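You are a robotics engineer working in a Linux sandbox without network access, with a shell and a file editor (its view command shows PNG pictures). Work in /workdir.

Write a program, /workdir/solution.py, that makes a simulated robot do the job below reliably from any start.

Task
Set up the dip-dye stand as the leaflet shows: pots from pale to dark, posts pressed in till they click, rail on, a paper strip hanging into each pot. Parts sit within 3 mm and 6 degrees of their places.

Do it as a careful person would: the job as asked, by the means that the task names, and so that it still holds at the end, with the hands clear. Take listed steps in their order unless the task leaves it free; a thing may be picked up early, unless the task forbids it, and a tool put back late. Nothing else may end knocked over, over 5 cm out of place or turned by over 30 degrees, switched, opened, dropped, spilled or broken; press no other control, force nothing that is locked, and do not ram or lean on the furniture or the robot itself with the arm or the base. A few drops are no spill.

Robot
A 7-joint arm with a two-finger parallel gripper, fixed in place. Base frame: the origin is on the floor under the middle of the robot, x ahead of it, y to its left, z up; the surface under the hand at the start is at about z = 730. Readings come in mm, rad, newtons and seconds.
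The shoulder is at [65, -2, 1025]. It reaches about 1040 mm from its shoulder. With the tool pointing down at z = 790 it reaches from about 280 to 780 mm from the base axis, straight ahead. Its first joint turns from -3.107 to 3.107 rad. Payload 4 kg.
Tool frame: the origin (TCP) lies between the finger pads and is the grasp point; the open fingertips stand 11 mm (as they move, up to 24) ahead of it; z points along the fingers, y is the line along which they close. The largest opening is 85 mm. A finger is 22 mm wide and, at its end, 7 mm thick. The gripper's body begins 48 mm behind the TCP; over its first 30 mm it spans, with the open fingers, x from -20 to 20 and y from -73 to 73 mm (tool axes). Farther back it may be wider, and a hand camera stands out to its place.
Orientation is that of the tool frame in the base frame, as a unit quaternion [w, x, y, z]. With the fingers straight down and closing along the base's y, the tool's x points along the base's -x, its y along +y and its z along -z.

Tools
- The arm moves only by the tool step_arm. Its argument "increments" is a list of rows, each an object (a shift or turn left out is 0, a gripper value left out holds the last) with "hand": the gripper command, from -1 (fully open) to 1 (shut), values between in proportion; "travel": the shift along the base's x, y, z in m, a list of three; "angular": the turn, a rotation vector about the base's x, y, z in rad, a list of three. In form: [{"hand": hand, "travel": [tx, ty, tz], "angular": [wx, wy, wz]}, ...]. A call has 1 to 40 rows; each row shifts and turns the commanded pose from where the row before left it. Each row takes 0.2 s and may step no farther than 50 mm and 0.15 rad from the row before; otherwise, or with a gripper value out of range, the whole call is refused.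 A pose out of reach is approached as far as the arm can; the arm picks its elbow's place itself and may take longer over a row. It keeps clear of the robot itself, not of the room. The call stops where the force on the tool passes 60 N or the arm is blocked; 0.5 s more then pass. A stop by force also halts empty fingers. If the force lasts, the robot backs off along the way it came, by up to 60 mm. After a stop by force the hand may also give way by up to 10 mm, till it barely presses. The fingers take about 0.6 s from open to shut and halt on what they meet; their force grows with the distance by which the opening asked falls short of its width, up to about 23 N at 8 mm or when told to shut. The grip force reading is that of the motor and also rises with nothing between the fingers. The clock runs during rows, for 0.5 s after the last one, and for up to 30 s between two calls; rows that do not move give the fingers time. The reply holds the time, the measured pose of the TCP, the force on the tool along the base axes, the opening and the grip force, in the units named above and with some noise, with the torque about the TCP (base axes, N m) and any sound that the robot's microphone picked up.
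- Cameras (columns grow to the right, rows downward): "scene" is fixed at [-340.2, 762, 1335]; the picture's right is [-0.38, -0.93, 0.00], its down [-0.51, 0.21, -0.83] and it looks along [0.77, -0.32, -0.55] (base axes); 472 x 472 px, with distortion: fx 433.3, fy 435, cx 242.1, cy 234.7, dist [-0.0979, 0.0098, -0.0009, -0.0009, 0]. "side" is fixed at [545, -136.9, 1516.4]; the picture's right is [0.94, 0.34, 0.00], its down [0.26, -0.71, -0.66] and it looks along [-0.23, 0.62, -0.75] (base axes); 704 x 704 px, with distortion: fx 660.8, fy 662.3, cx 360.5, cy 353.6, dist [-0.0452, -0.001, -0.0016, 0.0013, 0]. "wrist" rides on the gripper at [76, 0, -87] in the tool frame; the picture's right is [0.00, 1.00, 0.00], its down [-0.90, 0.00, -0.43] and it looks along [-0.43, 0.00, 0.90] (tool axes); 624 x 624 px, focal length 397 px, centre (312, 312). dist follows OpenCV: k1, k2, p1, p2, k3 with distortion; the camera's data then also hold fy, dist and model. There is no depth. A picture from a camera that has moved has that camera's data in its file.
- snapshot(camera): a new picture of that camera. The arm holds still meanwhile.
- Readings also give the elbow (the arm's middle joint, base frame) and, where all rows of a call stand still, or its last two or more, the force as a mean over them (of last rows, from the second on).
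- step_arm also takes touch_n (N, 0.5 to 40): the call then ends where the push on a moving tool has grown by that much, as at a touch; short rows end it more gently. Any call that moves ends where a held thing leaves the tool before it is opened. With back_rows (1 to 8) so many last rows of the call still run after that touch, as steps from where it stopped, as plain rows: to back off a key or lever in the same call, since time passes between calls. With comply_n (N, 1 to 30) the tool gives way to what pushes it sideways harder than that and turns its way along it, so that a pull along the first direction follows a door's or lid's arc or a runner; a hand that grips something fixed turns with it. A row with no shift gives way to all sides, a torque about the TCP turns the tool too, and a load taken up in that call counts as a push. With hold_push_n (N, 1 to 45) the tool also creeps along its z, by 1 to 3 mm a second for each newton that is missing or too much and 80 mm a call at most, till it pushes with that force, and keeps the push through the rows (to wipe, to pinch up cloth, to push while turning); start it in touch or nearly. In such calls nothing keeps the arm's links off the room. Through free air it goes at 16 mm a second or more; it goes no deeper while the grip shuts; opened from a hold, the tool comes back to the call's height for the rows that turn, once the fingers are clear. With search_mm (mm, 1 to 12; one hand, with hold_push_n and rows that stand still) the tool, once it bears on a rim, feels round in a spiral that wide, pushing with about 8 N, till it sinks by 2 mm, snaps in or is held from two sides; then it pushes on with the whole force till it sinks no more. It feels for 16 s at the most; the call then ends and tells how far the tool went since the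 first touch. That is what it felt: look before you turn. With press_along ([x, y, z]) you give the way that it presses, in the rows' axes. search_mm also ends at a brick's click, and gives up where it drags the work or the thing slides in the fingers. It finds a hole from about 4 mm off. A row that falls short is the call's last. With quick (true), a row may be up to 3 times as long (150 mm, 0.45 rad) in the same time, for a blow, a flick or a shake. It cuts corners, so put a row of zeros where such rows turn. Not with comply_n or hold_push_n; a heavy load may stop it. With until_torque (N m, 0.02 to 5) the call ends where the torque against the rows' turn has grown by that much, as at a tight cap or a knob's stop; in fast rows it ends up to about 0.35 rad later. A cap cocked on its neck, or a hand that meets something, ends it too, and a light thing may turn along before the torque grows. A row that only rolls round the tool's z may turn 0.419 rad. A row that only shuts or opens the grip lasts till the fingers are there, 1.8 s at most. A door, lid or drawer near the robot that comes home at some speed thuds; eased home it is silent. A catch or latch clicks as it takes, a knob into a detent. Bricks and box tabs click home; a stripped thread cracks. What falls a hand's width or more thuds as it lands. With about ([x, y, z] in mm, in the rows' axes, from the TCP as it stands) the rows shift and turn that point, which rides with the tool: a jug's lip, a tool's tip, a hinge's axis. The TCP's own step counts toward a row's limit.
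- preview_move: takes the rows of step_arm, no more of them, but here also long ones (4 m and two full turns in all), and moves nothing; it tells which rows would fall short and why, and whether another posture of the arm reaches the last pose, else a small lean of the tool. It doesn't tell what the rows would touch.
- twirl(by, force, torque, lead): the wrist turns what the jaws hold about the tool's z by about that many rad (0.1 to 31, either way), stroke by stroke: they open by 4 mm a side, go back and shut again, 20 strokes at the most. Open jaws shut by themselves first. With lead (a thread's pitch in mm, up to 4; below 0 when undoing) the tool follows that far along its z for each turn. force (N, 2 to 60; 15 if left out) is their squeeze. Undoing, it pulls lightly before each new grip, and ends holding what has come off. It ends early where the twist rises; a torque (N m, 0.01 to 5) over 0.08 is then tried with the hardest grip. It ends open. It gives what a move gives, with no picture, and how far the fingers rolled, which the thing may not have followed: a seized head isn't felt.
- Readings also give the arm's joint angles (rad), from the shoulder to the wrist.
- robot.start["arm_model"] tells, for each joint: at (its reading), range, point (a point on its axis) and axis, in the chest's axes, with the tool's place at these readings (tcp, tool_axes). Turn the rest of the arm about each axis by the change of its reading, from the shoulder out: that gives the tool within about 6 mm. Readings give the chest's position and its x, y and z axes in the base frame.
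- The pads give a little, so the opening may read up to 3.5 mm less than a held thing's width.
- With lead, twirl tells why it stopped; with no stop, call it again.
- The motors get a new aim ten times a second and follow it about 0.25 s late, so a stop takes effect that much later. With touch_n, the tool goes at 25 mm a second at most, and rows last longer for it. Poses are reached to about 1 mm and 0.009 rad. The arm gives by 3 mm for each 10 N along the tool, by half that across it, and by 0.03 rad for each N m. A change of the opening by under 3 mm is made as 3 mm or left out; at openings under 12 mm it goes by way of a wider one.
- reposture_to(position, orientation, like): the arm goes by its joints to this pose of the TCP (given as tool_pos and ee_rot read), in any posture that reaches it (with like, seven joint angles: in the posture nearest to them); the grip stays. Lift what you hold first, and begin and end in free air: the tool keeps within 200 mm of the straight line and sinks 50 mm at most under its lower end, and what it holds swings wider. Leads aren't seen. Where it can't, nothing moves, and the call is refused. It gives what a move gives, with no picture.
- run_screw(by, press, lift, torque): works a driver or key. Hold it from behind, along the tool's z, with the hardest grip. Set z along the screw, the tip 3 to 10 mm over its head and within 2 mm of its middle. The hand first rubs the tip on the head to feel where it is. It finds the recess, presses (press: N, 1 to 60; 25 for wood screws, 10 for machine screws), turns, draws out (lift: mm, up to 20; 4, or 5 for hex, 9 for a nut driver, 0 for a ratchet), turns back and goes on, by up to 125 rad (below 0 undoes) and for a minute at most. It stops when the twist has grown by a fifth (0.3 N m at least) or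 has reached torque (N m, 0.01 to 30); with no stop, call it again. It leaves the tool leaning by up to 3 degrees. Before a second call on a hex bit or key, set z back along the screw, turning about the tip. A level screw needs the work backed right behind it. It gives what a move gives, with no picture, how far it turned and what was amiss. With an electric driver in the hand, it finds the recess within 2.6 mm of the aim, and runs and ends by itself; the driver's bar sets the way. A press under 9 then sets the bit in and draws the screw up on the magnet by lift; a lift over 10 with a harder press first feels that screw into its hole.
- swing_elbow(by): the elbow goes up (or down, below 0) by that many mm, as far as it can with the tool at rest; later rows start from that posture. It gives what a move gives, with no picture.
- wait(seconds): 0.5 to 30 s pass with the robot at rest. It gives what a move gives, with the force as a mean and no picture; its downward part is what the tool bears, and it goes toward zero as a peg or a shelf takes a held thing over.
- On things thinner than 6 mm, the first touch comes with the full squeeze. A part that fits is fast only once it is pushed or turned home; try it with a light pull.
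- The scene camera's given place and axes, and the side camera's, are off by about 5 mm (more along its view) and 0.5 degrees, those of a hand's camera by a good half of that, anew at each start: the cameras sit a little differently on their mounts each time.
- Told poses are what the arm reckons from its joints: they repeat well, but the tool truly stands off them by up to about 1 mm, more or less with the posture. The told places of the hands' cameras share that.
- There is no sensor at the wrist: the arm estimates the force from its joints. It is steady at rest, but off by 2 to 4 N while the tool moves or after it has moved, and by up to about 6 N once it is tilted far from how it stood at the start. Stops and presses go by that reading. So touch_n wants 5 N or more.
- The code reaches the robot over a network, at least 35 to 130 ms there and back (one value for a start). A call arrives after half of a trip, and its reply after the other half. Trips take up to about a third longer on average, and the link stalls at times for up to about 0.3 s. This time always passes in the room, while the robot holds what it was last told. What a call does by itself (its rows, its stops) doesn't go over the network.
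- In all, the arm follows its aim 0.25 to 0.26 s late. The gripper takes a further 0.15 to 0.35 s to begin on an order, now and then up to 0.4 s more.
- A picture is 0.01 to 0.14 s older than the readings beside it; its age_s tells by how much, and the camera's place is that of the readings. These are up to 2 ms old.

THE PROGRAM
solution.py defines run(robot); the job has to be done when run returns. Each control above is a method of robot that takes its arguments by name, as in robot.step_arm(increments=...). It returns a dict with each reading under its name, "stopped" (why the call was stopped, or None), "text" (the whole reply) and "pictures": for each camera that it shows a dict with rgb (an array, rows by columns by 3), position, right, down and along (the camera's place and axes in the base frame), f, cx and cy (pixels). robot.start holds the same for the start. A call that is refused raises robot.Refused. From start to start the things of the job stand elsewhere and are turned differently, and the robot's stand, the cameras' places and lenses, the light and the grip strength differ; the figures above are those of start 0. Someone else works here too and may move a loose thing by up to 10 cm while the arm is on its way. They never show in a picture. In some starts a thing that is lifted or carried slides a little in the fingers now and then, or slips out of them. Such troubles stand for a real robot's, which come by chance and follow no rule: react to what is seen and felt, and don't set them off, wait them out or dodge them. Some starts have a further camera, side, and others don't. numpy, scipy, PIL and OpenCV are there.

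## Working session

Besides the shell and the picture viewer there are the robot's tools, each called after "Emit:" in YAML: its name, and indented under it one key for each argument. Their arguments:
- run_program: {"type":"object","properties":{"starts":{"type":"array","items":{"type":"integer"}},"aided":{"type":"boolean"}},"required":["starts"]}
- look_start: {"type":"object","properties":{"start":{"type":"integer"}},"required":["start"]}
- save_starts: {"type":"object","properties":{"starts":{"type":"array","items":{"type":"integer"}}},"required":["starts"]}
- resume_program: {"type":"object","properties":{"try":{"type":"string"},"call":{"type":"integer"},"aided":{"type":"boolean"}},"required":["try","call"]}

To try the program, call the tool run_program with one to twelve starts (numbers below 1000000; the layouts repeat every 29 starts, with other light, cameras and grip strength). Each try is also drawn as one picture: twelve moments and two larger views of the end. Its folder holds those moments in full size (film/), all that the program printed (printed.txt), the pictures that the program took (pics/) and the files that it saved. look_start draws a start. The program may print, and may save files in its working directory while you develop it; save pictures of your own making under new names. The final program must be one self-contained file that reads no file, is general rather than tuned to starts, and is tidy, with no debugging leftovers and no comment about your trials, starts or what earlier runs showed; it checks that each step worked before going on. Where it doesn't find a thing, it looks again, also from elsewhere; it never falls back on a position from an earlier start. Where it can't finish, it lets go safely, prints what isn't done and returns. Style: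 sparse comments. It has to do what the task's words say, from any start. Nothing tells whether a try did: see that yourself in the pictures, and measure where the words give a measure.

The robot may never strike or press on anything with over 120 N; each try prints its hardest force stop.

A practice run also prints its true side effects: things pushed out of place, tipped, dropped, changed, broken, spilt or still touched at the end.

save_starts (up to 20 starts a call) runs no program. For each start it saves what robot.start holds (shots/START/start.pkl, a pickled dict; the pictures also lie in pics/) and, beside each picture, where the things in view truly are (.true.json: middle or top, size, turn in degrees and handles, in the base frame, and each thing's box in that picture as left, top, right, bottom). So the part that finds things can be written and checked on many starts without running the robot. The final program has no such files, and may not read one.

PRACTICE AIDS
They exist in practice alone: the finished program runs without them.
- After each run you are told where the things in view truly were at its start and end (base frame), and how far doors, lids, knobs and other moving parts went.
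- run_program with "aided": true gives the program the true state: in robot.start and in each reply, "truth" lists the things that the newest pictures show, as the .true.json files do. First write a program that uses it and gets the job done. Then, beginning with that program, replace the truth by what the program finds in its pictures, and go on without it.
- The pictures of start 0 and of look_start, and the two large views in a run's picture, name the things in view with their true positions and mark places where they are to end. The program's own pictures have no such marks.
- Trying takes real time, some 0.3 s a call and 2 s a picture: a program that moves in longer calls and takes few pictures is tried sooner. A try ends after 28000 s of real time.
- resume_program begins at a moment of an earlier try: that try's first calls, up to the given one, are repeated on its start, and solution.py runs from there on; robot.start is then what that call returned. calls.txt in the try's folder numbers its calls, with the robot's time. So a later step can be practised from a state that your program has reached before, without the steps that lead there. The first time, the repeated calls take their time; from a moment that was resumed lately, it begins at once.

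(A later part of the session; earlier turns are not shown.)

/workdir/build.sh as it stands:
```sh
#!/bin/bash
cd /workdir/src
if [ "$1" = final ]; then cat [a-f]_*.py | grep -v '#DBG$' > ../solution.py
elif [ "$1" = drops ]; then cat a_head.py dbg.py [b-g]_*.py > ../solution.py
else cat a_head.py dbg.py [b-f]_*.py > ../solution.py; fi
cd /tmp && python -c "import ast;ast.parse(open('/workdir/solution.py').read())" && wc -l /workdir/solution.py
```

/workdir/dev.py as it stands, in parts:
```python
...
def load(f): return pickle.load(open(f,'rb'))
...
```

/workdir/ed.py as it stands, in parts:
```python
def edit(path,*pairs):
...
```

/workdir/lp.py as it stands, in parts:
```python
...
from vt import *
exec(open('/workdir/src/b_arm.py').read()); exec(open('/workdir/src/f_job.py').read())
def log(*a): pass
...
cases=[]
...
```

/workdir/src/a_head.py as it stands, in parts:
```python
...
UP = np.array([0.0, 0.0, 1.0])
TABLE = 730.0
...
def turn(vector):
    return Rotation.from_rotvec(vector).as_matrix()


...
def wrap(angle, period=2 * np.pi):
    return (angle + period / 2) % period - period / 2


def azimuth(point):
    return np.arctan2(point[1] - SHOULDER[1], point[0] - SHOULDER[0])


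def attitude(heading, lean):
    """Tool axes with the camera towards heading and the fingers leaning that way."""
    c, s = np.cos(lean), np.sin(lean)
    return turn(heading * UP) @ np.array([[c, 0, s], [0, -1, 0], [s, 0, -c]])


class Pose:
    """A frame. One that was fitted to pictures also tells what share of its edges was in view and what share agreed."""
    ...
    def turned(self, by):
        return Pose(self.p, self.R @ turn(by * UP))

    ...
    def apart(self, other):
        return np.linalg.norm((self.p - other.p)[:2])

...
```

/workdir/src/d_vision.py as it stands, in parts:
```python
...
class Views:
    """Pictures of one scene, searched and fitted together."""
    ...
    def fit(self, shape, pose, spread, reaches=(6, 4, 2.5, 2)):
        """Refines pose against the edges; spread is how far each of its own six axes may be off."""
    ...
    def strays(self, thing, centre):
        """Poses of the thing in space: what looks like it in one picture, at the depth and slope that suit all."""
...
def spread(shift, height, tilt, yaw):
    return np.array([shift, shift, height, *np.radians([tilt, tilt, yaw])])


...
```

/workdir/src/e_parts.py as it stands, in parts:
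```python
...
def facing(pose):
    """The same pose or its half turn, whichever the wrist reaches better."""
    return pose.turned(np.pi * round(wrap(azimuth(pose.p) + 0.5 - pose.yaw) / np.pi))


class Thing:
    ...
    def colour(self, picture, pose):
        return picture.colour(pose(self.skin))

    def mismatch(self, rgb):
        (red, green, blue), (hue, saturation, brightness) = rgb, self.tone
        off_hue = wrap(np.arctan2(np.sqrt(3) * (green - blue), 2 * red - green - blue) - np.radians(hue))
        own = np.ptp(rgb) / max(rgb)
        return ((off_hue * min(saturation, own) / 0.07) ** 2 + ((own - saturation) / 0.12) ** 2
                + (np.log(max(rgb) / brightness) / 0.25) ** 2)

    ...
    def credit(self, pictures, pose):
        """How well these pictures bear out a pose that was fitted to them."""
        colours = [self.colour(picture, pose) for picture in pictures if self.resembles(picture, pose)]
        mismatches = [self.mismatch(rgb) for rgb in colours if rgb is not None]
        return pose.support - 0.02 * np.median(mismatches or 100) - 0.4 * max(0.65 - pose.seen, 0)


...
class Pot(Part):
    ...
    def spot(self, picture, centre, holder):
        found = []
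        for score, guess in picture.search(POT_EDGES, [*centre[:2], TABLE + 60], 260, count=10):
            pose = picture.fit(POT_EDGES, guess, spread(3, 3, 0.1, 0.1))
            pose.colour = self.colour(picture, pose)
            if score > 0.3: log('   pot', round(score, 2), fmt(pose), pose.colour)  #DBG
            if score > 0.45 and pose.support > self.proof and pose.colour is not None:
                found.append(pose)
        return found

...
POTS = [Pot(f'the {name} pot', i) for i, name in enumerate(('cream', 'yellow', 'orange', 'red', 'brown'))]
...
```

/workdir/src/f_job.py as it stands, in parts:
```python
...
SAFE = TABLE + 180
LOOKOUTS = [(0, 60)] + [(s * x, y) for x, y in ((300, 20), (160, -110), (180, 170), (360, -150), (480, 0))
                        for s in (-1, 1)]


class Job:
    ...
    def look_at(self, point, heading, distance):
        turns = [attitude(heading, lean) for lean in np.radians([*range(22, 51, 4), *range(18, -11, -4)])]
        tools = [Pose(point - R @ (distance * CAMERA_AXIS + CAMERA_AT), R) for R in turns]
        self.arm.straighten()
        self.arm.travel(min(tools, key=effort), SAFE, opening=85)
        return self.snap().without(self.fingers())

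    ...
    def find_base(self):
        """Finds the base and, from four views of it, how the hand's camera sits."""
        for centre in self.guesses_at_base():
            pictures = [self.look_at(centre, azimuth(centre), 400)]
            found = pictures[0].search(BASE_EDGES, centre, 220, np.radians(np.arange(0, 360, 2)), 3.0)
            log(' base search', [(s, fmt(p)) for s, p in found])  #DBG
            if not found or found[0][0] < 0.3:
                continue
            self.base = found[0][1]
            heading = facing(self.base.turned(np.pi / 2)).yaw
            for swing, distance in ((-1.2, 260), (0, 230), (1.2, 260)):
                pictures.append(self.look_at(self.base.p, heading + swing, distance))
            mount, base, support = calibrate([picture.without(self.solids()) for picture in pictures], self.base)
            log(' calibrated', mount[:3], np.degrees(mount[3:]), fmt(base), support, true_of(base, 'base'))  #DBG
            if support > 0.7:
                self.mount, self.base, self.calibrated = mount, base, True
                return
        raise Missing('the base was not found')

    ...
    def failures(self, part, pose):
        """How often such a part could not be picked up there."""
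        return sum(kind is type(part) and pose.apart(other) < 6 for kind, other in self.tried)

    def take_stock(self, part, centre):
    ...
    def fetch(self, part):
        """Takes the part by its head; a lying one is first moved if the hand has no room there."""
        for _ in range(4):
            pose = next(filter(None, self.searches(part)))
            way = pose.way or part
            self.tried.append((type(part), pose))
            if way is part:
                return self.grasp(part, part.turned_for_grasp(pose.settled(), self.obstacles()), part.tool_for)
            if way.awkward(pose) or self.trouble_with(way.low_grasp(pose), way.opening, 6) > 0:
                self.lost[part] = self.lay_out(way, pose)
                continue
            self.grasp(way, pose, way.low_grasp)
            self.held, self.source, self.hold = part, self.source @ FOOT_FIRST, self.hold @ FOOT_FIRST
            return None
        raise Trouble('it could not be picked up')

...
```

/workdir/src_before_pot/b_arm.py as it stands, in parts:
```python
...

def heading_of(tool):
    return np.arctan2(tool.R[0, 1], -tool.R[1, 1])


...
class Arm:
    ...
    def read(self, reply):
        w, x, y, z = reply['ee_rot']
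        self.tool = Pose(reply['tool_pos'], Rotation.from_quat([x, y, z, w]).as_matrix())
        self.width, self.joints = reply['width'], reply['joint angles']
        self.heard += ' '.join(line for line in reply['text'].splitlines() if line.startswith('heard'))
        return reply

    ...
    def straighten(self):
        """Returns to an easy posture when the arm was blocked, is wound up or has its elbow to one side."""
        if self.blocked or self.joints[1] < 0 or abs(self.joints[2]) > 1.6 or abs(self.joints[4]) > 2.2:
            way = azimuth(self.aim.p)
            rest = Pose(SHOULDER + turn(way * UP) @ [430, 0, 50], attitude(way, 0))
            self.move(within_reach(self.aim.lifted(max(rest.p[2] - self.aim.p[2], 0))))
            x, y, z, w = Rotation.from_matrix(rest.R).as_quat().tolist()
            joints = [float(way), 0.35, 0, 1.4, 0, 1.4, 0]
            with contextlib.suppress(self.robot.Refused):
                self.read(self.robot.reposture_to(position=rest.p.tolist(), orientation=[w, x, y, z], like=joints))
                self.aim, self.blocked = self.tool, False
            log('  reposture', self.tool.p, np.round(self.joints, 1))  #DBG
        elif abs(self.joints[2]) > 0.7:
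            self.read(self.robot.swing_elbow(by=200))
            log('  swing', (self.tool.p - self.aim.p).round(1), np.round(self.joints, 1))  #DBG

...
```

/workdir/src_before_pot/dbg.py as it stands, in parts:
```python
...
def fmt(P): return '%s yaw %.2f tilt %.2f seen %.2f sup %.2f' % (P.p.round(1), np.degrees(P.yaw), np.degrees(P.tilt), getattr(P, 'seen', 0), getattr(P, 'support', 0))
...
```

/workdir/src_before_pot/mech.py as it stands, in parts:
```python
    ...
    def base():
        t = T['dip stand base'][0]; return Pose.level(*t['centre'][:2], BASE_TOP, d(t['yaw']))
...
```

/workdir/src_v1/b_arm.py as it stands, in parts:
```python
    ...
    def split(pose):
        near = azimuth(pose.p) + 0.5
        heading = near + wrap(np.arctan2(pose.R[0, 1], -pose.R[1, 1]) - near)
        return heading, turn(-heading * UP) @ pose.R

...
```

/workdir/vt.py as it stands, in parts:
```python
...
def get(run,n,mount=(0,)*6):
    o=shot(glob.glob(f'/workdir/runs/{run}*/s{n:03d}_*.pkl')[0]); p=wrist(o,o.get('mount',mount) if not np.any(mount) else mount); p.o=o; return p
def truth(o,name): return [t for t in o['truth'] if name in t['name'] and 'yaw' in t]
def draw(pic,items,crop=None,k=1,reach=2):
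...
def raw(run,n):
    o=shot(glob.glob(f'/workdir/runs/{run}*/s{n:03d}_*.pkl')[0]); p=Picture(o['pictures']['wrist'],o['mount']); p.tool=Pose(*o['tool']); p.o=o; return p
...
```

View /workdir/pics/v1.png

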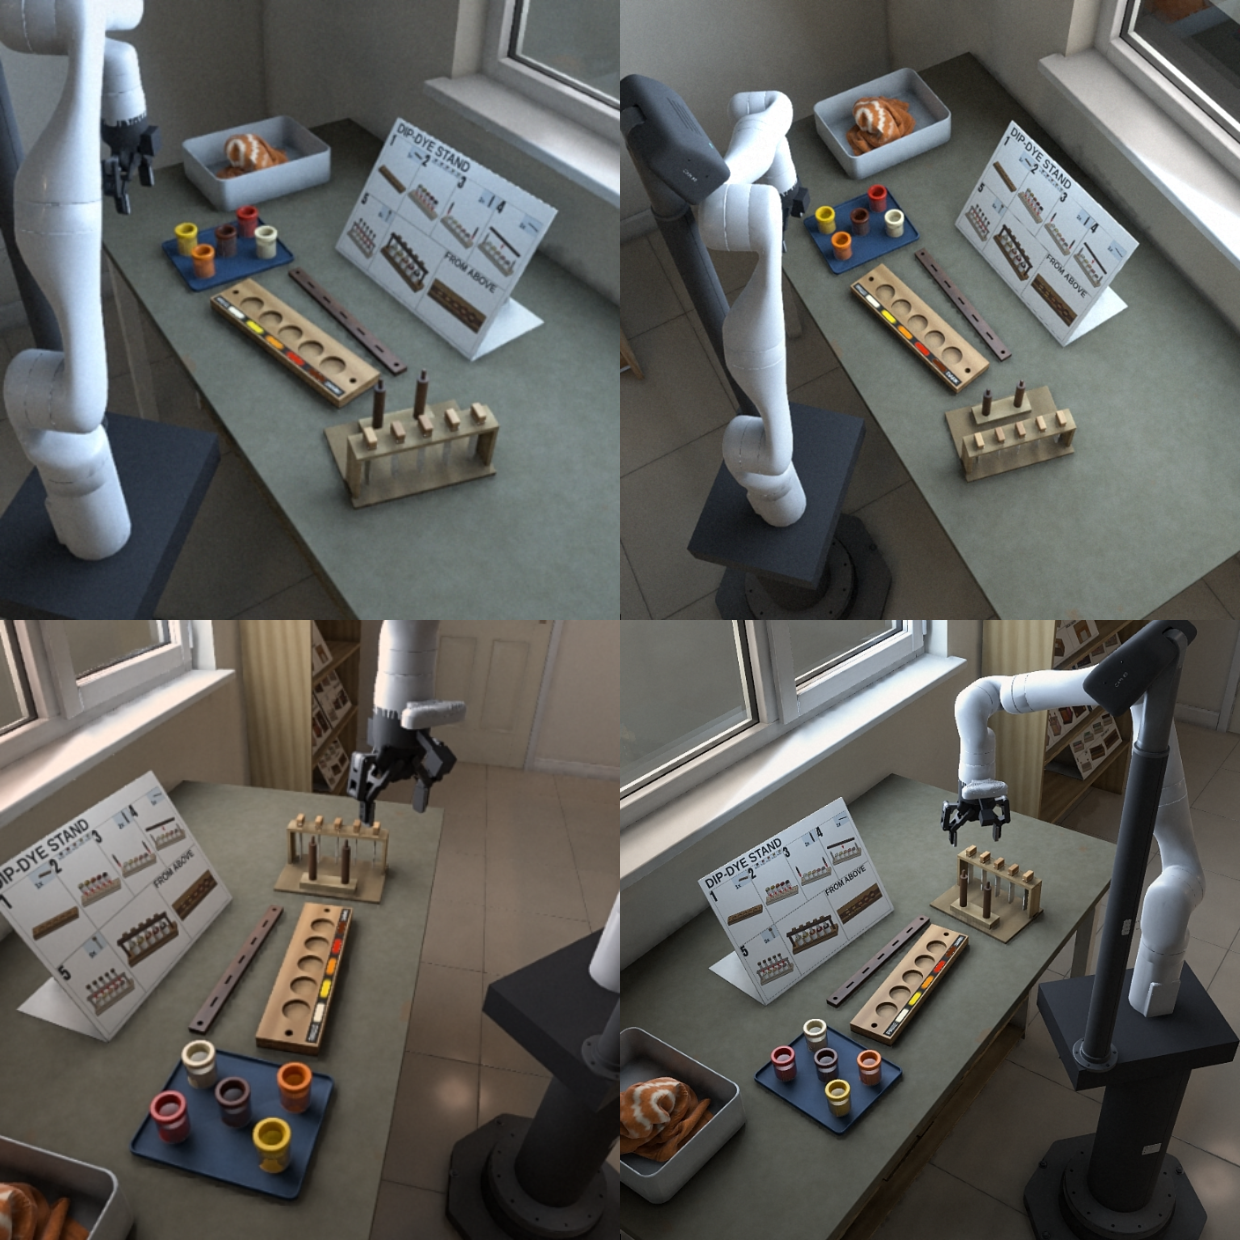

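```bash
cd /workdir && cp -r src src_before_mast && python - <<'E'
from ed import edit
edit('b_arm.py',
('''def heading_of(tool):''','''def clear_of_mast(heading, point):
    """This heading for a look at point, or one more to the left that keeps the elbow off the robot's mast."""
    way = azimuth(point)
    return way + max(wrap(heading - way), 1.4 * (way - 1.5))


def heading_of(tool):'''),
('''        if self.blocked or self.joints[1] < 0 or abs(self.joints[2]) > 1.6 or abs(self.joints[4]) > 2.2:
            way = azimuth(self.aim.p)
''','''        if self.blocked or min(self.joints[1::2]) < 0 or abs(self.joints[2]) > 1.6 or abs(self.joints[4]) > 2.2:
            way = min(azimuth(self.aim.p), 1.4)
'''))
edit('e_parts.py',
('''            if score > 0.45 and pose.support > self.proof and pose.colour is not None:
''','''            if score > 0.45 and pose.support > (0.45 if score > 0.8 else self.proof) and pose.colour is not None:
'''))
edit('f_job.py',
('''LOOKOUTS = [(0, 60)] + [(s * x, y) for x, y in ((300, 20), (160, -110), (180, 170), (360, -150), (480, 0))
                        for s in (-1, 1)]
''','''LOOKOUTS = [(0, 60), (-300, 20), (300, 20), (-160, -110), (160, -110), (-180, 170), (180, 170), (360, -150),
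            (-450, 60), (480, 0)]
'''),
('''        turns = [attitude(heading, lean) for lean in np.radians([*range(22, 51, 4), *range(18, -11, -4)])]
''','''        heading = clear_of_mast(heading, point)
        turns = [attitude(heading, lean) for lean in np.radians([*range(22, 51, 4), *range(18, -11, -4)])]
'''),
('''            heading = facing(self.base.turned(np.pi / 2)).yaw
            for swing, distance in ((-1.2, 260), (0, 230), (1.2, 260)):
''','''            heading = clear_of_mast(facing(self.base.turned(np.pi / 2)).yaw - 1.2, self.base.p)
            for swing, distance in ((0, 260), (1.2, 230), (2.4, 260)):
'''),
('''        return sum(kind is type(part) and pose.apart(other) < 6 for kind, other in self.tried)
''','''        return sum(tone == part.tone and pose.apart(other) < 6 for tone, other in self.tried)
'''),
('self.tried.append((type(part), pose))','self.tried.append((part.tone, pose))'))
E
cat > d96.py <<'E'
from lp import *
run,i,n='031_start96',1,17
pics=[get(run,n+k) for k in range(3)]; part=POTS[i]; w=part.ways[0]
t=[t for p in pics for t in truth(p.o,'yellow')][-1]; print(t)
V=Views(pics)
fits=[V.fit(w.edges,Pose(t['centre'],turn(a*UP)@turn([0,s,0]))@Pose([-28,0,0]),w.freedom) for a in np.radians(range(0,360,15)) for s in np.radians([-18,18])]
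T=max(fits,key=lambda f:f.support); print(fmt(T),w.credit(pics,T),T([28,0,0]))
for h in w.heights:
    for pose in V.strays(w,[*t['centre'][:2],TABLE+h]):
        if np.linalg.norm(pose([28,0,0])-t['centre'])<30: print(h,fmt(pose),round(w.credit(pics,pose),2),pose([28,0,0]))
cv2.imwrite('pics/v1.png',np.hstack([draw(p,[(w.edges,T)],(np.array(t['centre']),130),3) for p in pics]))
E
grep -n "send" runs/031_start96/log.txt | sed -n 48,58p | cut -c1-120; OMP_NUM_THREADS=1 python d96.py
```

```text
276:  send 5 {} 85 to [ 46.4 622.9 970.3] err [-0.2 -1.  -1.6] [-0.02  0.02 -0.19] F [0.0, 0.9, 0.1] w 84.8 q [ 1.6  0.6
278:  send 21 {} 85 to [633.2 144.3 970.3] err [-1.7 -0.2 -1.7] [-0.18  0.17 -0.15] F [0.6, -0.5, 2.0] w 84.8 q [ 0.3  0
280:  send 5 {} 85 to [487.9 189.3 971. ] err [-1.  -0.7 -1.3] [ 0.04  0.26 -0.14] F [0.6, -1.2, 1.0] w 84.8 q [ 0.6  0.
282:  send 5 {} 85 to [552.2 327.2 970.3] err [-1.2 -0.4 -1.7] [-0.05  0.2  -0.24] F [0.1, -0.8, 0.9] w 84.8 q [ 0.8  0.
284:  send 9 {} 85 to [268.6 410.  971. ] err [-0.9 -1.3 -0.7] [-0.05 -0.08 -0.08] F [0.3, -0.8, -0.5] w 84.8 q [ 1.   0
286:  send 4 {} 85 to [154.6 368.1 963.2] err [-0.9 -1.2 -1.6] [ 0.02 -0.15 -0.29] F [1.3, 0.5, 1.3] w 84.8 q [ 1.2  0.2
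288:  send 4 {} 85 to [ 74.9 459.8 971. ] err [-1.3 -0.9 -1. ] [-0.12  0.03 -0.23] F [0.5, -0.3, -0.4] w 84.8 q [ 1.5  0
290:  send 14 {} 85 to [470.7 147.4 971. ] err [-0.4 -1.  -1.6] [ 0.09 -0.09  0.07] F [-1.4, -0.1, 0.1] w 84.8 q [ 0.6  
292:  send 4 {} 85 to [370.7 201.7 958.6] err [-0.6 -0.8 -0.4] [-0.5  -0.36 -0.21] F [1.1, -0.1, 0.3] w 84.8 q [ 0.9  0.
294:  send 4 {} 85 to [361.8 315.1 971. ] err [-1.3 -0.6 -1.3] [-0.44  0.1   0.01] F [-0.1, -1.7, -0.1] w 84.8 q [ 1.1  
296:  send 9 {} 85 to [421.6 610.4 970.3] err [-1.1  0.1 -1.1] [-0.29  0.05 -0.06] F [0.2, -1.2, 1.2] w 84.8 q [ 1.   0.
{'name': 'yellow dye pot', 'centre': [363.0, 407.0, 775.0], 'size': [46.0, 46.0, 56.0], 'yaw': -19.0, 'tilt': 72, 'foot_top_z': [735.0, 814.0]}
[361.1 380.4 783.7] yaw 86.95 tilt 19.08 seen 1.00 sup 0.54 0.40782333044837993 [362.5  406.83 774.55]
47 [361.1 380.5 783.7] yaw 87.01 tilt 18.83 seen 1.00 sup 0.56 0.41 [362.46 406.92 774.7 ]
47 [361.1 380.5 783.7] yaw 87.01 tilt 18.83 seen 1.00 sup 0.56 0.41 [362.46 406.92 774.7 ]
47 [361.  380.5 783.9] yaw 86.94 tilt 18.99 seen 1.00 sup 0.53 0.39 [362.44 406.89 774.8 ]
47 [360.9 384.5 789.9] yaw 85.94 tilt 32.20 seen 0.99 sup 0.42 -0.03 [362.57 408.14 774.99]
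47 [365.4 430.4 759.1] yaw -99.21 tilt 37.71 seen 1.00 sup 0.35 -0.1 [361.83 408.5  776.16]
47 [360.9 380.5 783.2] yaw 86.54 tilt 18.74 seen 1.00 sup 0.55 0.4 [362.51 406.97 774.24]
24 [360.7 384.6 790.5] yaw 85.70 tilt 32.60 seen 0.99 sup 0.42 -0.06 [362.48 408.09 775.46]
24 [360.7 384.6 790.5] yaw 85.70 tilt 32.60 seen 0.99 sup 0.42 -0.06 [362.48 408.09 775.46]
24 [349.2 420.4 781.7] yaw -6.25 tilt 32.73 seen 1.00 sup 0.30 -0.54 [372.66 417.8  766.57]
```

View /workdir/pics/v1.png

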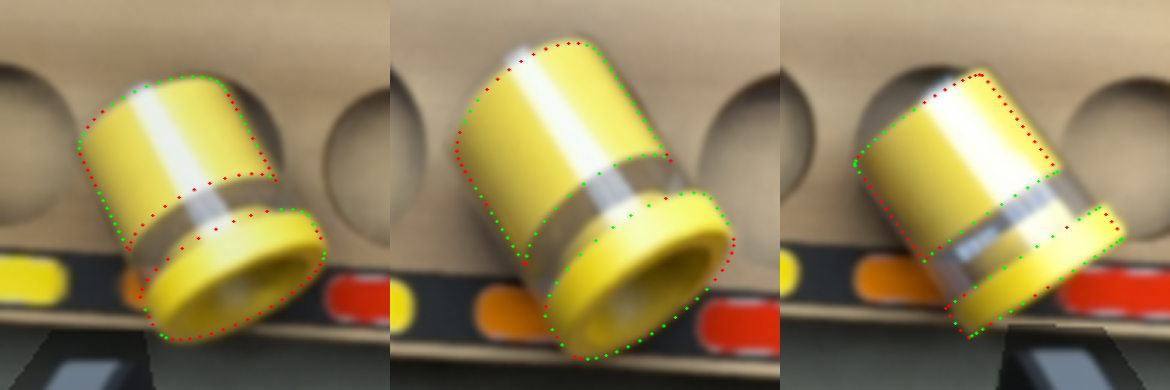

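```bash
cd /workdir && cat > lp3.py <<'E'
from lp import *
import re
H=[]
for f in sorted(glob.glob('runs/031_*/log.txt')):
    L=open(f).read().split('\n'); run=f.split('/')[1]
    ns=sorted(int(g[-15:-12]) for g in glob.glob(f'runs/{run}/s*_look_at.pkl'))
    zs={}
    for n in ns:
        o=pickle.load(open(f'runs/{run}/s{n:03d}_look_at.pkl','rb')); p=raw(run,n); 
        zs[n]=p.camera.p+p.camera.R[:,2]*330
    i=0
    while i<len(ns)-2:
        n=ns[i]
        if n>5 and ns[i+2]==n+2 and all(abs(zs[n+k][2]-750)<12 for k in range(3)):
            H.append((run,n,(zs[n]+zs[n+2])/2)); i+=3
        else: i+=1
H+= [(r,n,np.array([x,y,750])) for r,i,n,x,y in cases[::2]]
def one(c):
    run,n,ctr=c; pics=[get(run,n+k) for k in range(3)]; V=Views(pics); out=[]
    ts={t['name'].split()[0]:t for p in pics for t in truth(p.o,'dye pot')}
    w=POTS[0].ways[0]
    poses=[p for h in w.heights for p in V.strays(w,[*ctr[:2],TABLE+h])]
    for part in POTS:
        t=ts.get(part.name.split()[1])
        for p in poses:
            ok=t is not None and t['tilt']>40 and np.linalg.norm(p([28,0,0])-t['centre'])<8
            out.append((ok,round(part.ways[0].credit(pics,p),2),round(p.support,2),run[-2:],n,part.name.split()[1],round(np.linalg.norm(p([28,0,0])-t['centre'])) if t else None))
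    return out
if __name__=='__main__':
    print(len(H))
    with Pool(2) as P: R=P.map(one,H)
    print('true',sorted(max(x[1] for x in r if x[0]) for r in R if any(x[0] for x in r)))
    print('false'); 
    for x in sorted([max((x for x in r if not x[0]),key=lambda x:x[1]) for r in R if r],key=lambda x:-x[1])[:14]: print(x)
E
time OMP_NUM_THREADS=1 python lp3.py
```

```text
68
Still running in the background as job /tmp/bash_jobs.1000/1dc813a32e00 (pid 11425).
```

```bash
cat /tmp/bash_jobs.1000/1dc813a32e00/stdout /tmp/bash_jobs.1000/1dc813a32e00/stderr
```

```text
68
true [np.float64(0.39), np.float64(0.46), np.float64(0.66), np.float64(0.69), np.float64(0.7), np.float64(0.72), np.float64(0.72), np.float64(0.75), np.float64(0.77), np.float64(0.8), np.float64(0.81), np.float64(0.83), np.float64(0.83), np.float64(0.84), np.float64(0.84), np.float64(0.86), np.float64(0.86), np.float64(0.86), np.float64(0.86), np.float64(0.87), np.float64(0.88), np.float64(0.88), np.float64(0.89), np.float64(0.89), np.float64(0.91), np.float64(0.92), np.float64(0.94), np.float64(0.95), np.float64(0.95), np.float64(0.97), np.float64(0.98)]
false
(np.False_, np.float64(0.72), np.float64(0.91), '91', 19, 'yellow', 275)
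(np.False_, np.float64(0.71), np.float64(0.81), '87', 25, 'yellow', 92)
(np.False_, np.float64(0.67), np.float64(0.86), '93', 18, 'yellow', 198)
(np.False_, np.float64(0.65), np.float64(0.9), '91', 29, 'yellow', 275)
(np.False_, np.float64(0.62), np.float64(0.79), '95', 29, 'red', 125)
(np.False_, np.float64(0.6), np.float64(0.76), '93', 28, 'red', 118)
(np.False_, np.float64(0.57), np.float64(0.85), '88', 23, 'yellow', 128)
(np.False_, np.float64(0.56), np.float64(0.96), '95', 18, 'yellow', 177)
(np.False_, np.float64(0.55), np.float64(0.89), '94', 23, 'yellow', 117)
(False, np.float64(0.54), np.float64(0.98), '94', 13, 'orange', 186)
(False, np.float64(0.51), np.float64(0.53), '97', 34, 'yellow', 33)
(False, np.float64(0.49), np.float64(0.5), '99', 31, 'yellow', 17)
(np.False_, np.float64(0.49), np.float64(0.51), '92', 23, 'cream', 9)
(False, np.float64(0.48), np.float64(0.49), '97', 8, 'orange', 21)

real	10m58.907s
user	18m42.555s
sys	0m57.219s
```

```bash
cd /workdir && cat >> d96.py <<'E'
for p in pics:
    f=p.fit(w.edges,T,spread(1,1,0.1,0.1),(2.5,2)); print(fmt(f),f.p-T.p,w.colour(p,f),w.mismatch(w.colour(p,f)))
E
OMP_NUM_THREADS=1 python d96.py | tail -3; grep calibrated runs/031_start96/log.txt
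```

```text
[361.6 379.1 783.8] yaw 86.94 tilt 19.08 seen 1.00 sup 0.85 [ 0.52 -1.33  0.11] [235.02 228.54  84.39] 3.390816057397929
[361.  380.6 783.9] yaw 86.95 tilt 19.07 seen 1.00 sup 0.77 [-0.13  0.15  0.2 ] [247.88 247.45 111.66] 6.811538882819915
[362.5 380.2 784.1] yaw 86.95 tilt 19.08 seen 1.00 sup 0.80 [ 1.4  -0.16  0.39] [255.23 254.59 118.38] 7.439492953585855
 calibrated [ 1.13 -0.32 -2.77] [ 0.01 -0.07 -0.  ] [365.6 418.9 756. ] yaw -39.80 tilt 0.00 seen 0.00 sup 0.00 0.8905109489051095 TRUE dip [365.0, 419.0, 743.0] yaw -40.0 tilt 0
```

```bash
cd /workdir && ./build.sh && cat summ.sh rec.sh
```

```text
1401 /workdir/solution.py
#!/bin/bash
# usage: summ.sh RUNDIR pattern
grep -E "${2:-PART|TROUBLE|slid|caught|heard|stopped in}" $1/log.txt | sed 's/ q \[.*\] t / t /; s/ err \[.* F / F /; s/np.float64//g'| cut -c1-${3:-200}
#!/bin/bash
# recovery digest
awk '/DROPPED|left the tool/{on=1} /^PART .* 0$/{if(on)print "   ...ok"; on=0} on' $1/log.txt | grep -E "${2:-DROPPED|PART|TROUBLE|stray|lay_out|recognise \[|held \[|slid|fingers|short|stopped in|TOUCH|sits|heard|ok$|locate}" | sed 's/ q \[.*\] t / t /; s/ err \[.* F / F /; s/np.float64//g; s/ \+/ /g; s/the commanded pose is now the measured one//' | cut -c1-${3:-190}
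```

Emit:
run_program:
  starts: [87,97,106,48,102]
  aided: true

```text
start 87: the program ran to its end; ended at 400 s after 245 calls; force stops 0; side effects: none; picture: runs/032_start87/film.png
truly, at the start (base frame, mm): dip stand base middle [351.0, 461.0, 743.0], turned -42.0 degrees; cream dye pot middle [234.0, 708.0, 762.0], turned -46.0 degrees; yellow dye pot middle [70.0, 676.0, 762.0], turned -46.0 degrees; orange dye pot middle [132.0, 611.0, 762.0], turned -46.0 degrees; red dye pot middle [171.0, 773.0, 762.0], turned -46.0 degrees; brown dye pot middle [152.0, 692.0, 762.0], turned -46.0 degrees; slotted rail middle [437.0, 555.0, 736.0], turned -48.0 degrees; paper strip middle [577.0, 168.0, 796.0], turned -43.0 degrees; paper strip middle [606.0, 199.0, 796.0], turned -43.0 degrees; paper strip middle [634.0, 230.0, 796.0], turned -43.0 degrees; paper strip middle [663.0, 260.0, 796.0], turned -43.0 degrees; paper strip middle [692.0, 291.0, 796.0], turned -43.0 degrees; rail post middle [543.0, 267.0, 799.0], turned -43.0 degrees; rail post middle [590.0, 319.0, 799.0], turned -43.0 degrees; strip holder middle [601.0, 260.0, 780.0], turned -43.0 degrees
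truly, at the end (base frame, mm): dip stand base middle [351.0, 461.0, 743.0], turned -42.0 degrees; cream dye pot middle [267.0, 535.0, 774.0], turned 16.0 degrees; yellow dye pot middle [309.0, 498.0, 774.0], turned 3.0 degrees; orange dye pot middle [351.0, 462.0, 774.0], turned 9.0 degrees; red dye pot middle [393.0, 425.0, 774.0], turned 10.0 degrees; brown dye pot middle [436.0, 387.0, 774.0], turned 10.0 degrees; slotted rail middle [350.0, 462.0, 847.0], turned -42.0 degrees; paper strip middle [267.0, 537.0, 819.0], turned -43.0 degrees; paper strip middle [308.0, 499.0, 819.0], turned -42.0 degrees; paper strip middle [350.0, 463.0, 819.0], turned -41.0 degrees; paper strip middle [391.0, 424.0, 819.0], turned -42.0 degrees; paper strip middle [433.0, 387.0, 819.0], turned -41.0 degrees; rail post middle [230.0, 569.0, 802.0], turned -24.0 degrees; rail post middle [472.0, 354.0, 802.0], turned -26.0 degrees; dip stand leaflet middle [577.0, 711.0, 863.0], turned -51.0 degrees; strip holder middle [601.0, 260.0, 780.0], turned -43.0 degrees
The stand is set up.

start 97: the program ran to its end; ended at 403 s after 239 calls; force stops 0; side effects: none; picture: runs/032_start97/film.png
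truly, at the start (base frame, mm): dip stand base middle [215.0, 462.0, 743.0], turned -34.0 degrees; cream dye pot middle [91.0, 718.0, 762.0], turned -47.0 degrees; yellow dye pot middle [-72.0, 688.0, 762.0], turned -47.0 degrees; orange dye pot middle [-11.0, 622.0, 762.0], turned -47.0 degrees; red dye pot middle [30.0, 784.0, 762.0], turned -47.0 degrees; brown dye pot middle [9.0, 703.0, 762.0], turned -47.0 degrees; slotted rail middle [294.0, 552.0, 736.0], turned -43.0 degrees; paper strip middle [411.0, 179.0, 796.0], turned -60.0 degrees; paper strip middle [448.0, 200.0, 796.0], turned -60.0 degrees; paper strip middle [484.0, 221.0, 796.0], turned -60.0 degrees; paper strip middle [520.0, 242.0, 796.0], turned -60.0 degrees; paper strip middle [557.0, 263.0, 796.0], turned -60.0 degrees; rail post middle [407.0, 284.0, 799.0], turned -60.0 degrees; rail post middle [468.0, 319.0, 799.0], turned -60.0 degrees; dye tray middle [9.0, 703.0, 736.0], turned -47.0 degrees
truly, at the end (base frame, mm): dip stand base middle [215.0, 462.0, 743.0], turned -34.0 degrees; cream dye pot middle [121.0, 525.0, 774.0], turned 12.0 degrees; yellow dye pot middle [169.0, 493.0, 774.0], turned 1.0 degrees; orange dye pot middle [215.0, 462.0, 774.0], turned 3.0 degrees; red dye pot middle [261.0, 431.0, 774.0], turned 7.0 degrees; brown dye pot middle [307.0, 400.0, 774.0], turned 5.0 degrees; slotted rail middle [215.0, 463.0, 847.0], turned -34.0 degrees; paper strip middle [122.0, 525.0, 819.0], turned -34.0 degrees; paper strip middle [169.0, 495.0, 819.0], turned -35.0 degrees; paper strip middle [214.0, 462.0, 819.0], turned -34.0 degrees; paper strip middle [260.0, 431.0, 819.0], turned -34.0 degrees; paper strip middle [307.0, 400.0, 819.0], turned -35.0 degrees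; rail post middle [80.0, 553.0, 802.0], turned -43.0 degrees; rail post middle [349.0, 372.0, 802.0], turned -42.0 degrees; dip stand leaflet middle [447.0, 704.0, 863.0], turned -42.0 degrees; strip holder middle [462.0, 260.0, 780.0], turned -60.0 degrees
The stand is set up.

start 106: the program ran to its end; ended at 497 s after 277 calls; force stops 0; side effects: none; picture: runs/032_start106/film.png
truly, at the start (base frame, mm): dip stand base middle [300.0, 382.0, 743.0], turned -47.0 degrees; cream dye pot middle [156.0, 656.0, 762.0], turned -37.0 degrees; yellow dye pot middle [0.0, 598.0, 762.0], turned -37.0 degrees; orange dye pot middle [73.0, 544.0, 762.0], turned -37.0 degrees; red dye pot middle [84.0, 710.0, 762.0], turned -37.0 degrees; brown dye pot middle [78.0, 627.0, 762.0], turned -37.0 degrees; slotted rail middle [374.0, 459.0, 736.0], turned -40.0 degrees; paper strip middle [521.0, 86.0, 796.0], turned -39.0 degrees; paper strip middle [547.0, 119.0, 796.0], turned -39.0 degrees; paper strip middle [574.0, 151.0, 796.0], turned -39.0 degrees; paper strip middle [600.0, 184.0, 796.0], turned -39.0 degrees; paper strip middle [627.0, 216.0, 796.0], turned -39.0 degrees; rail post middle [480.0, 183.0, 799.0], turned -39.0 degrees; rail post middle [524.0, 237.0, 799.0], turned -39.0 degrees; dye tray middle [78.0, 627.0, 736.0], turned -37.0 degrees
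truly, at the end (base frame, mm): dip stand base middle [300.0, 382.0, 743.0], turned -47.0 degrees; cream dye pot middle [224.0, 464.0, 774.0], turned 16.0 degrees; yellow dye pot middle [262.0, 423.0, 774.0], turned 94.0 degrees; orange dye pot middle [300.0, 383.0, 774.0], turned 7.0 degrees; red dye pot middle [337.0, 341.0, 774.0], turned 8.0 degrees; brown dye pot middle [377.0, 299.0, 774.0], turned -2.0 degrees; slotted rail middle [300.0, 382.0, 847.0], turned -47.0 degrees; paper strip middle [224.0, 464.0, 819.0], turned -48.0 degrees; paper strip middle [262.0, 424.0, 819.0], turned -48.0 degrees; paper strip middle [300.0, 382.0, 819.0], turned -48.0 degrees; paper strip middle [338.0, 339.0, 819.0], turned -48.0 degrees; paper strip middle [375.0, 299.0, 819.0], turned -47.0 degrees; rail post middle [189.0, 501.0, 802.0], turned -19.0 degrees; rail post middle [410.0, 264.0, 802.0], turned -23.0 degrees; dip stand leaflet middle [535.0, 618.0, 863.0], turned -64.0 degrees; strip holder middle [540.0, 179.0, 780.0], turned -39.0 degrees
TROUBLE the yellow pot it is not where it was
TROUBLE strip 3 the arm was stopped on its way
TROUBLE strip 5 the arm was stopped on its way
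The stand is set up.

start 48: the program ran to its end; ended at 419 s after 251 calls; force stops 0; side effects: none; picture: runs/032_start48/film.png
truly, at the start (base frame, mm): dip stand base middle [300.0, 382.0, 743.0], turned -47.0 degrees; cream dye pot middle [156.0, 656.0, 762.0], turned -37.0 degrees; yellow dye pot middle [0.0, 598.0, 762.0], turned -37.0 degrees; orange dye pot middle [73.0, 544.0, 762.0], turned -37.0 degrees; red dye pot middle [84.0, 710.0, 762.0], turned -37.0 degrees; brown dye pot middle [78.0, 627.0, 762.0], turned -37.0 degrees; slotted rail middle [374.0, 459.0, 736.0], turned -40.0 degrees; paper strip middle [521.0, 86.0, 796.0], turned -39.0 degrees; paper strip middle [547.0, 119.0, 796.0], turned -39.0 degrees; paper strip middle [574.0, 151.0, 796.0], turned -39.0 degrees; paper strip middle [600.0, 184.0, 796.0], turned -39.0 degrees; paper strip middle [627.0, 216.0, 796.0], turned -39.0 degrees; rail post middle [480.0, 183.0, 799.0], turned -39.0 degrees; rail post middle [524.0, 237.0, 799.0], turned -39.0 degrees; strip holder middle [539.0, 180.0, 780.0], turned -39.0 degrees
truly, at the end (base frame, mm): dip stand base middle [300.0, 382.0, 743.0], turned -47.0 degrees; cream dye pot middle [224.0, 464.0, 774.0], turned 15.0 degrees; yellow dye pot middle [262.0, 423.0, 774.0], turned 0.0 degrees; orange dye pot middle [299.0, 382.0, 774.0], turned 8.0 degrees; red dye pot middle [338.0, 341.0, 774.0], turned 8.0 degrees; brown dye pot middle [377.0, 300.0, 774.0], turned 8.0 degrees; slotted rail middle [299.0, 382.0, 847.0], turned -47.0 degrees; paper strip middle [222.0, 465.0, 819.0], turned -47.0 degrees; paper strip middle [262.0, 423.0, 819.0], turned -47.0 degrees; paper strip middle [299.0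, 383.0, 819.0], turned -47.0 degrees; paper strip middle [337.0, 342.0, 819.0], turned -47.0 degrees; paper strip middle [375.0, 301.0, 819.0], turned -46.0 degrees; rail post middle [189.0, 501.0, 802.0], turned -19.0 degrees; rail post middle [410.0, 264.0, 802.0], turned -21.0 degrees; dip stand leaflet middle [535.0, 618.0, 863.0], turned -64.0 degrees; strip holder middle [538.0, 181.0, 780.0], turned -39.0 degrees
The stand is set up.

start 102: the program ran to its end; ended at 383 s after 242 calls; force stops 0; side effects: none; picture: runs/032_start102/film.png
truly, at the start (base frame, mm): dip stand base middle [230.0, 483.0, 743.0], turned -40.0 degrees; cream dye pot middle [96.0, 706.0, 762.0], turned -49.0 degrees; yellow dye pot middle [-69.0, 682.0, 762.0], turned -49.0 degrees; orange dye pot middle [-10.0, 614.0, 762.0], turned -49.0 degrees; red dye pot middle [36.0, 774.0, 762.0], turned -49.0 degrees; brown dye pot middle [13.0, 694.0, 762.0], turned -49.0 degrees; slotted rail middle [327.0, 537.0, 736.0], turned -47.0 degrees; paper strip middle [417.0, 167.0, 796.0], turned -52.0 degrees; paper strip middle [450.0, 193.0, 796.0], turned -52.0 degrees; paper strip middle [483.0, 219.0, 796.0], turned -52.0 degrees; paper strip middle [516.0, 245.0, 796.0], turned -52.0 degrees; paper strip middle [549.0, 271.0, 796.0], turned -52.0 degrees; rail post middle [398.0, 270.0, 799.0], turned -52.0 degrees; rail post middle [453.0, 313.0, 799.0], turned -52.0 degrees; strip holder middle [456.0, 254.0, 780.0], turned -52.0 degrees; dip stand leaflet middle [440.0, 699.0, 863.0], turned -51.0 degrees
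truly, at the end (base frame, mm): dip stand base middle [230.0, 483.0, 743.0], turned -40.0 degrees; cream dye pot middle [144.0, 555.0, 774.0], turned 6.0 degrees; yellow dye pot middle [187.0, 519.0, 774.0], turned -10.0 degrees; orange dye pot middle [230.0, 483.0, 774.0], turned -5.0 degrees; red dye pot middle [272.0, 446.0, 774.0], turned 5.0 degrees; brown dye pot middle [316.0, 411.0, 774.0], turned -9.0 degrees; slotted rail middle [229.0, 483.0, 847.0], turned -40.0 degrees; paper strip middle [145.0, 555.0, 819.0], turned -40.0 degrees; paper strip middle [187.0, 519.0, 819.0], turned -41.0 degrees; paper strip middle [229.0, 482.0, 819.0], turned -41.0 degrees; paper strip middle [271.0, 447.0, 819.0], turned -41.0 degrees; paper strip middle [315.0, 411.0, 819.0], turned -40.0 degrees; rail post middle [106.0, 587.0, 802.0], turned -54.0 degrees; rail post middle [354.0, 378.0, 802.0], turned -53.0 degrees; dip stand leaflet middle [440.0, 699.0, 863.0], turned -51.0 degrees; dye tray middle [13.0, 694.0, 736.0], turned -49.0 degrees
TROUBLE the cream pot the arm was stopped on its way
TROUBLE the brown pot it is not where it was
The stand is set up.
```

```bash
cd /workdir && for s in 106 102; do grep -n -B3 -A1 "TROUBLE the arm" runs/032_start$s/log.txt | cut -c1-330; done; grep -h calibrated runs/032*/log.txt; grep -c leant runs/032*/log.txt; for s in 87 97 106 48 102; do grep send runs/032_start$s/log.txt | head -6 | sed 's/.*to \(\[[^]]*\]\).* q \(\[[^]]*\]\).*/\1 \2/'; echo; done
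```

```text
411-  send 1 {'touch_n': 8} None to [573.1 149.8 858.4] err [-0.1 -1.6  0. ] [ 0.1  -0.23  0.2 ] F [-1.5, -0.8, -0.4] w 40.5 q [-0.2  0.7 -0.5  1.7  0.3  0.6  0.4] t 328.4 
412-  fingers 21.5 w 27.2 [573.1 148.2 858.5]
413-  send 7 {} None to [573.1 149.8 954.4] err [-0.4 -1.3  0.3] [ 0.2  -0.18  0.21] F [2.1, -0.3, 0.5] w 20.5 q [-0.2  0.6 -0.6  1.6  0.2  0.9  0.5] t 331.5 stopped in row 7: the held thing left the tool; the commanded pose is now the measured one
414:TROUBLE the arm was stopped on its way
415-PART strip 3 1
--
513-   recognise [628.  216.4 850.2] yaw 50.52 tilt 0.04 seen 1.00 sup 1.00 [0.1 0.  0.4] TRUE paper [627.0, 216.0, 796.0] yaw -39.0 tilt 0
514-  fingers 21.5 w 27.2 [626.  215.3 859.2]
515-  send 7 {} None to [626.6 214.8 955. ] err [-0.  -0.4 -7. ] [-0.29 -0.39  0.38] F [0.7, 0.2, 0.9] w 22.0 q [-0.   0.7 -0.6  1.3  0.3  1.   0.4] t 433.0 stopped in row 7: the held thing left the tool; the commanded pose is now the measured one
516:TROUBLE the arm was stopped on its way
517-PART strip 5 1
38-   base [229.7 482.6 755.9] yaw -40.22 tilt 0.00 seen 0.41 sup 0.97 TRUE dip [230.0, 483.0, 743.0] yaw -40.0 tilt 0
39-   miss 0.58 above 63.6
40-  send 13 {'touch_n': 8} None to [145.6 553.5 818.9] err [ 0.7 -0.2 41.1] [-0.08 -0.09  0.01] F [-0.8, -1.2, -2.0] w 17.1 q [ 1.2  0.7 -0.1  1.5 -0.3  0.8  1.3] t 37.8 stopped in row 6: the held thing left the tool; the commanded pose is now the measured one
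41:TROUBLE the arm was stopped on its way
42-PART the cream pot 1
 calibrated [ 1.79 -1.98 -3.07] [-0.11 -0.12 -0.02] [229.7 482.6 756. ] yaw -40.20 tilt 0.00 seen 0.00 sup 0.00 0.9444444444444444 TRUE dip [230.0, 483.0, 743.0] yaw -40.0 tilt 0
 calibrated [ 0.73  2.09 -7.07] [-0.02  0.15 -0.  ] [300.3 382.1 756. ] yaw -47.35 tilt 0.00 seen 0.00 sup 0.00 0.9461206896551724 TRUE dip [300.0, 382.0, 743.0] yaw -47.0 tilt 0
 calibrated [-1.99 -0.09 -0.04] [-0.26 -0.03 -0.01] [299.3 382.2 756. ] yaw -46.78 tilt 0.00 seen 0.00 sup 0.00 0.9646464646464646 TRUE dip [300.0, 382.0, 743.0] yaw -47.0 tilt 0
 calibrated [-1.4  -0.46  3.2 ] [ 0.05 -0.07 -0.06] [350.9 461.  756. ] yaw -41.68 tilt 0.00 seen 0.00 sup 0.00 0.9321608040201005 TRUE dip [351.0, 461.0, 743.0] yaw -42.0 tilt 0
 calibrated [ 0.87 -1.15 -1.  ] [ 0.13  0.21 -0.04] [214.3 462.4 756. ] yaw -33.97 tilt 0.00 seen 0.00 sup 0.00 0.9642857142857143 TRUE dip [215.0, 462.0, 743.0] yaw -34.0 tilt 0
runs/032_start102/log.txt:0
runs/032_start106/log.txt:0
runs/032_start48/log.txt:0
runs/032_start87/log.txt:0
runs/032_start97/log.txt:0
[ 347.7  454.8 1046.2] [ 1.3  0.3  0.4  1.6 -0.2  0.9  0.1]
[330.9 453.6 906.4] [ 1.6  0.6  0.7  1.8 -0.1  0.6 -0.7]
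[350.6 436.5 876.5] [ 0.7  0.5 -0.2  1.8 -0.2  0.5  0.8]
[372.2 451.2 906.4] [ 0.5  0.8 -0.6  1.2  0.   1.3  1.8]
[ 133.8  638.  1046.2] [ 1.5  0.5  0.1  1.2 -0.1  1.   0. ]
[232.7 705.7 844.3] [ 1.4  1.   0.1  0.9 -0.1  0.9  0. ]

[ 203.3  487.7 1046.4] [ 1.4  0.3  0.2  1.6 -0.1  1.   0.1]
[196.8 442.9 906.4] [ 1.5  0.3  0.2  2.   0.2  0.4 -0.7]
[222.8 439.8 876.5] [ 0.4  0.6 -0.8  1.9  0.2  0.6  0.8]
[232.2 464.2 906.4] [ 0.7  0.8 -0.6  1.3  0.1  1.3  2.1]
[ -13.2  610.3 1046.2] [ 1.5  0.5 -0.2  1.3 -0.   1.   0.3]
[ 90.8 717.2 842.5] [ 1.5  1.  -0.   1.   0.   0.9 -0. ]

[ 303.9  394.3 1045.3] [ 1.3  0.2  0.4  1.7 -0.1  1.   0.1]
[280.8 376.5 906.4] [ 1.7  0.4  0.6  2.1  0.2  0.5 -1. ]
[300.6 359.6 876.5] [ 0.3  0.5 -0.6  2.1  0.1  0.3  0.6]
[322.  374.4 906.4] [ 0.2  0.8 -1.   1.6  0.3  1.1  1.6]
[ 110.5  578.3 1046.2] [ 1.7  0.4  0.3  1.4 -0.2  0.9  0.1]
[157.5 654.4 842.8] [ 1.6  0.8  0.3  1.3 -0.3  0.8  0.2]

[ 293.7  409.7 1045.3] [ 1.   0.2 -0.1  1.6  0.   1.  -0. ]
[280.4 376.4 906.4] [ 1.5  0.3  0.3  2.1  0.4  0.5 -1.2]
[300.2 359.5 876.5] [ 0.3  0.5 -0.7  2.1  0.3  0.3  0.4]
[321.6 374.4 906.4] [ 0.4  0.7 -0.5  1.6 -0.1  1.1  1.9]
[ 107.2  576.5 1046.2] [ 1.6  0.4  0.2  1.5 -0.1  0.9  0.1]
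[155.8 654.6 842.8] [ 1.5  0.8  0.2  1.3 -0.2  0.8  0.2]

[ 227.7  465.5 1046.2] [ 1.4  0.2  0.3  1.7 -0.1  0.8  0.1]
[214.8 464.6 906.4] [ 1.5  0.4  0.3  2.   0.2  0.4 -0.6]
[240.5 460.2 876.5] [ 0.5  0.6 -0.7  1.8  0.1  0.6  0.9]
[251.3 484.  906.4] [ 0.6  1.  -0.9  1.2  0.4  1.4  1.8]
[  21.5  654.2 1046.2] [ 1.7  0.6  0.3  1.1 -0.3  1.1  0.4]
[ 96.2 704.9 843.2] [ 1.6  0.9  0.3  1.1 -0.3  0.9  0.2]
```

```bash
cd /workdir && ./build.sh drops
```

```text
1423 /workdir/solution.py
```

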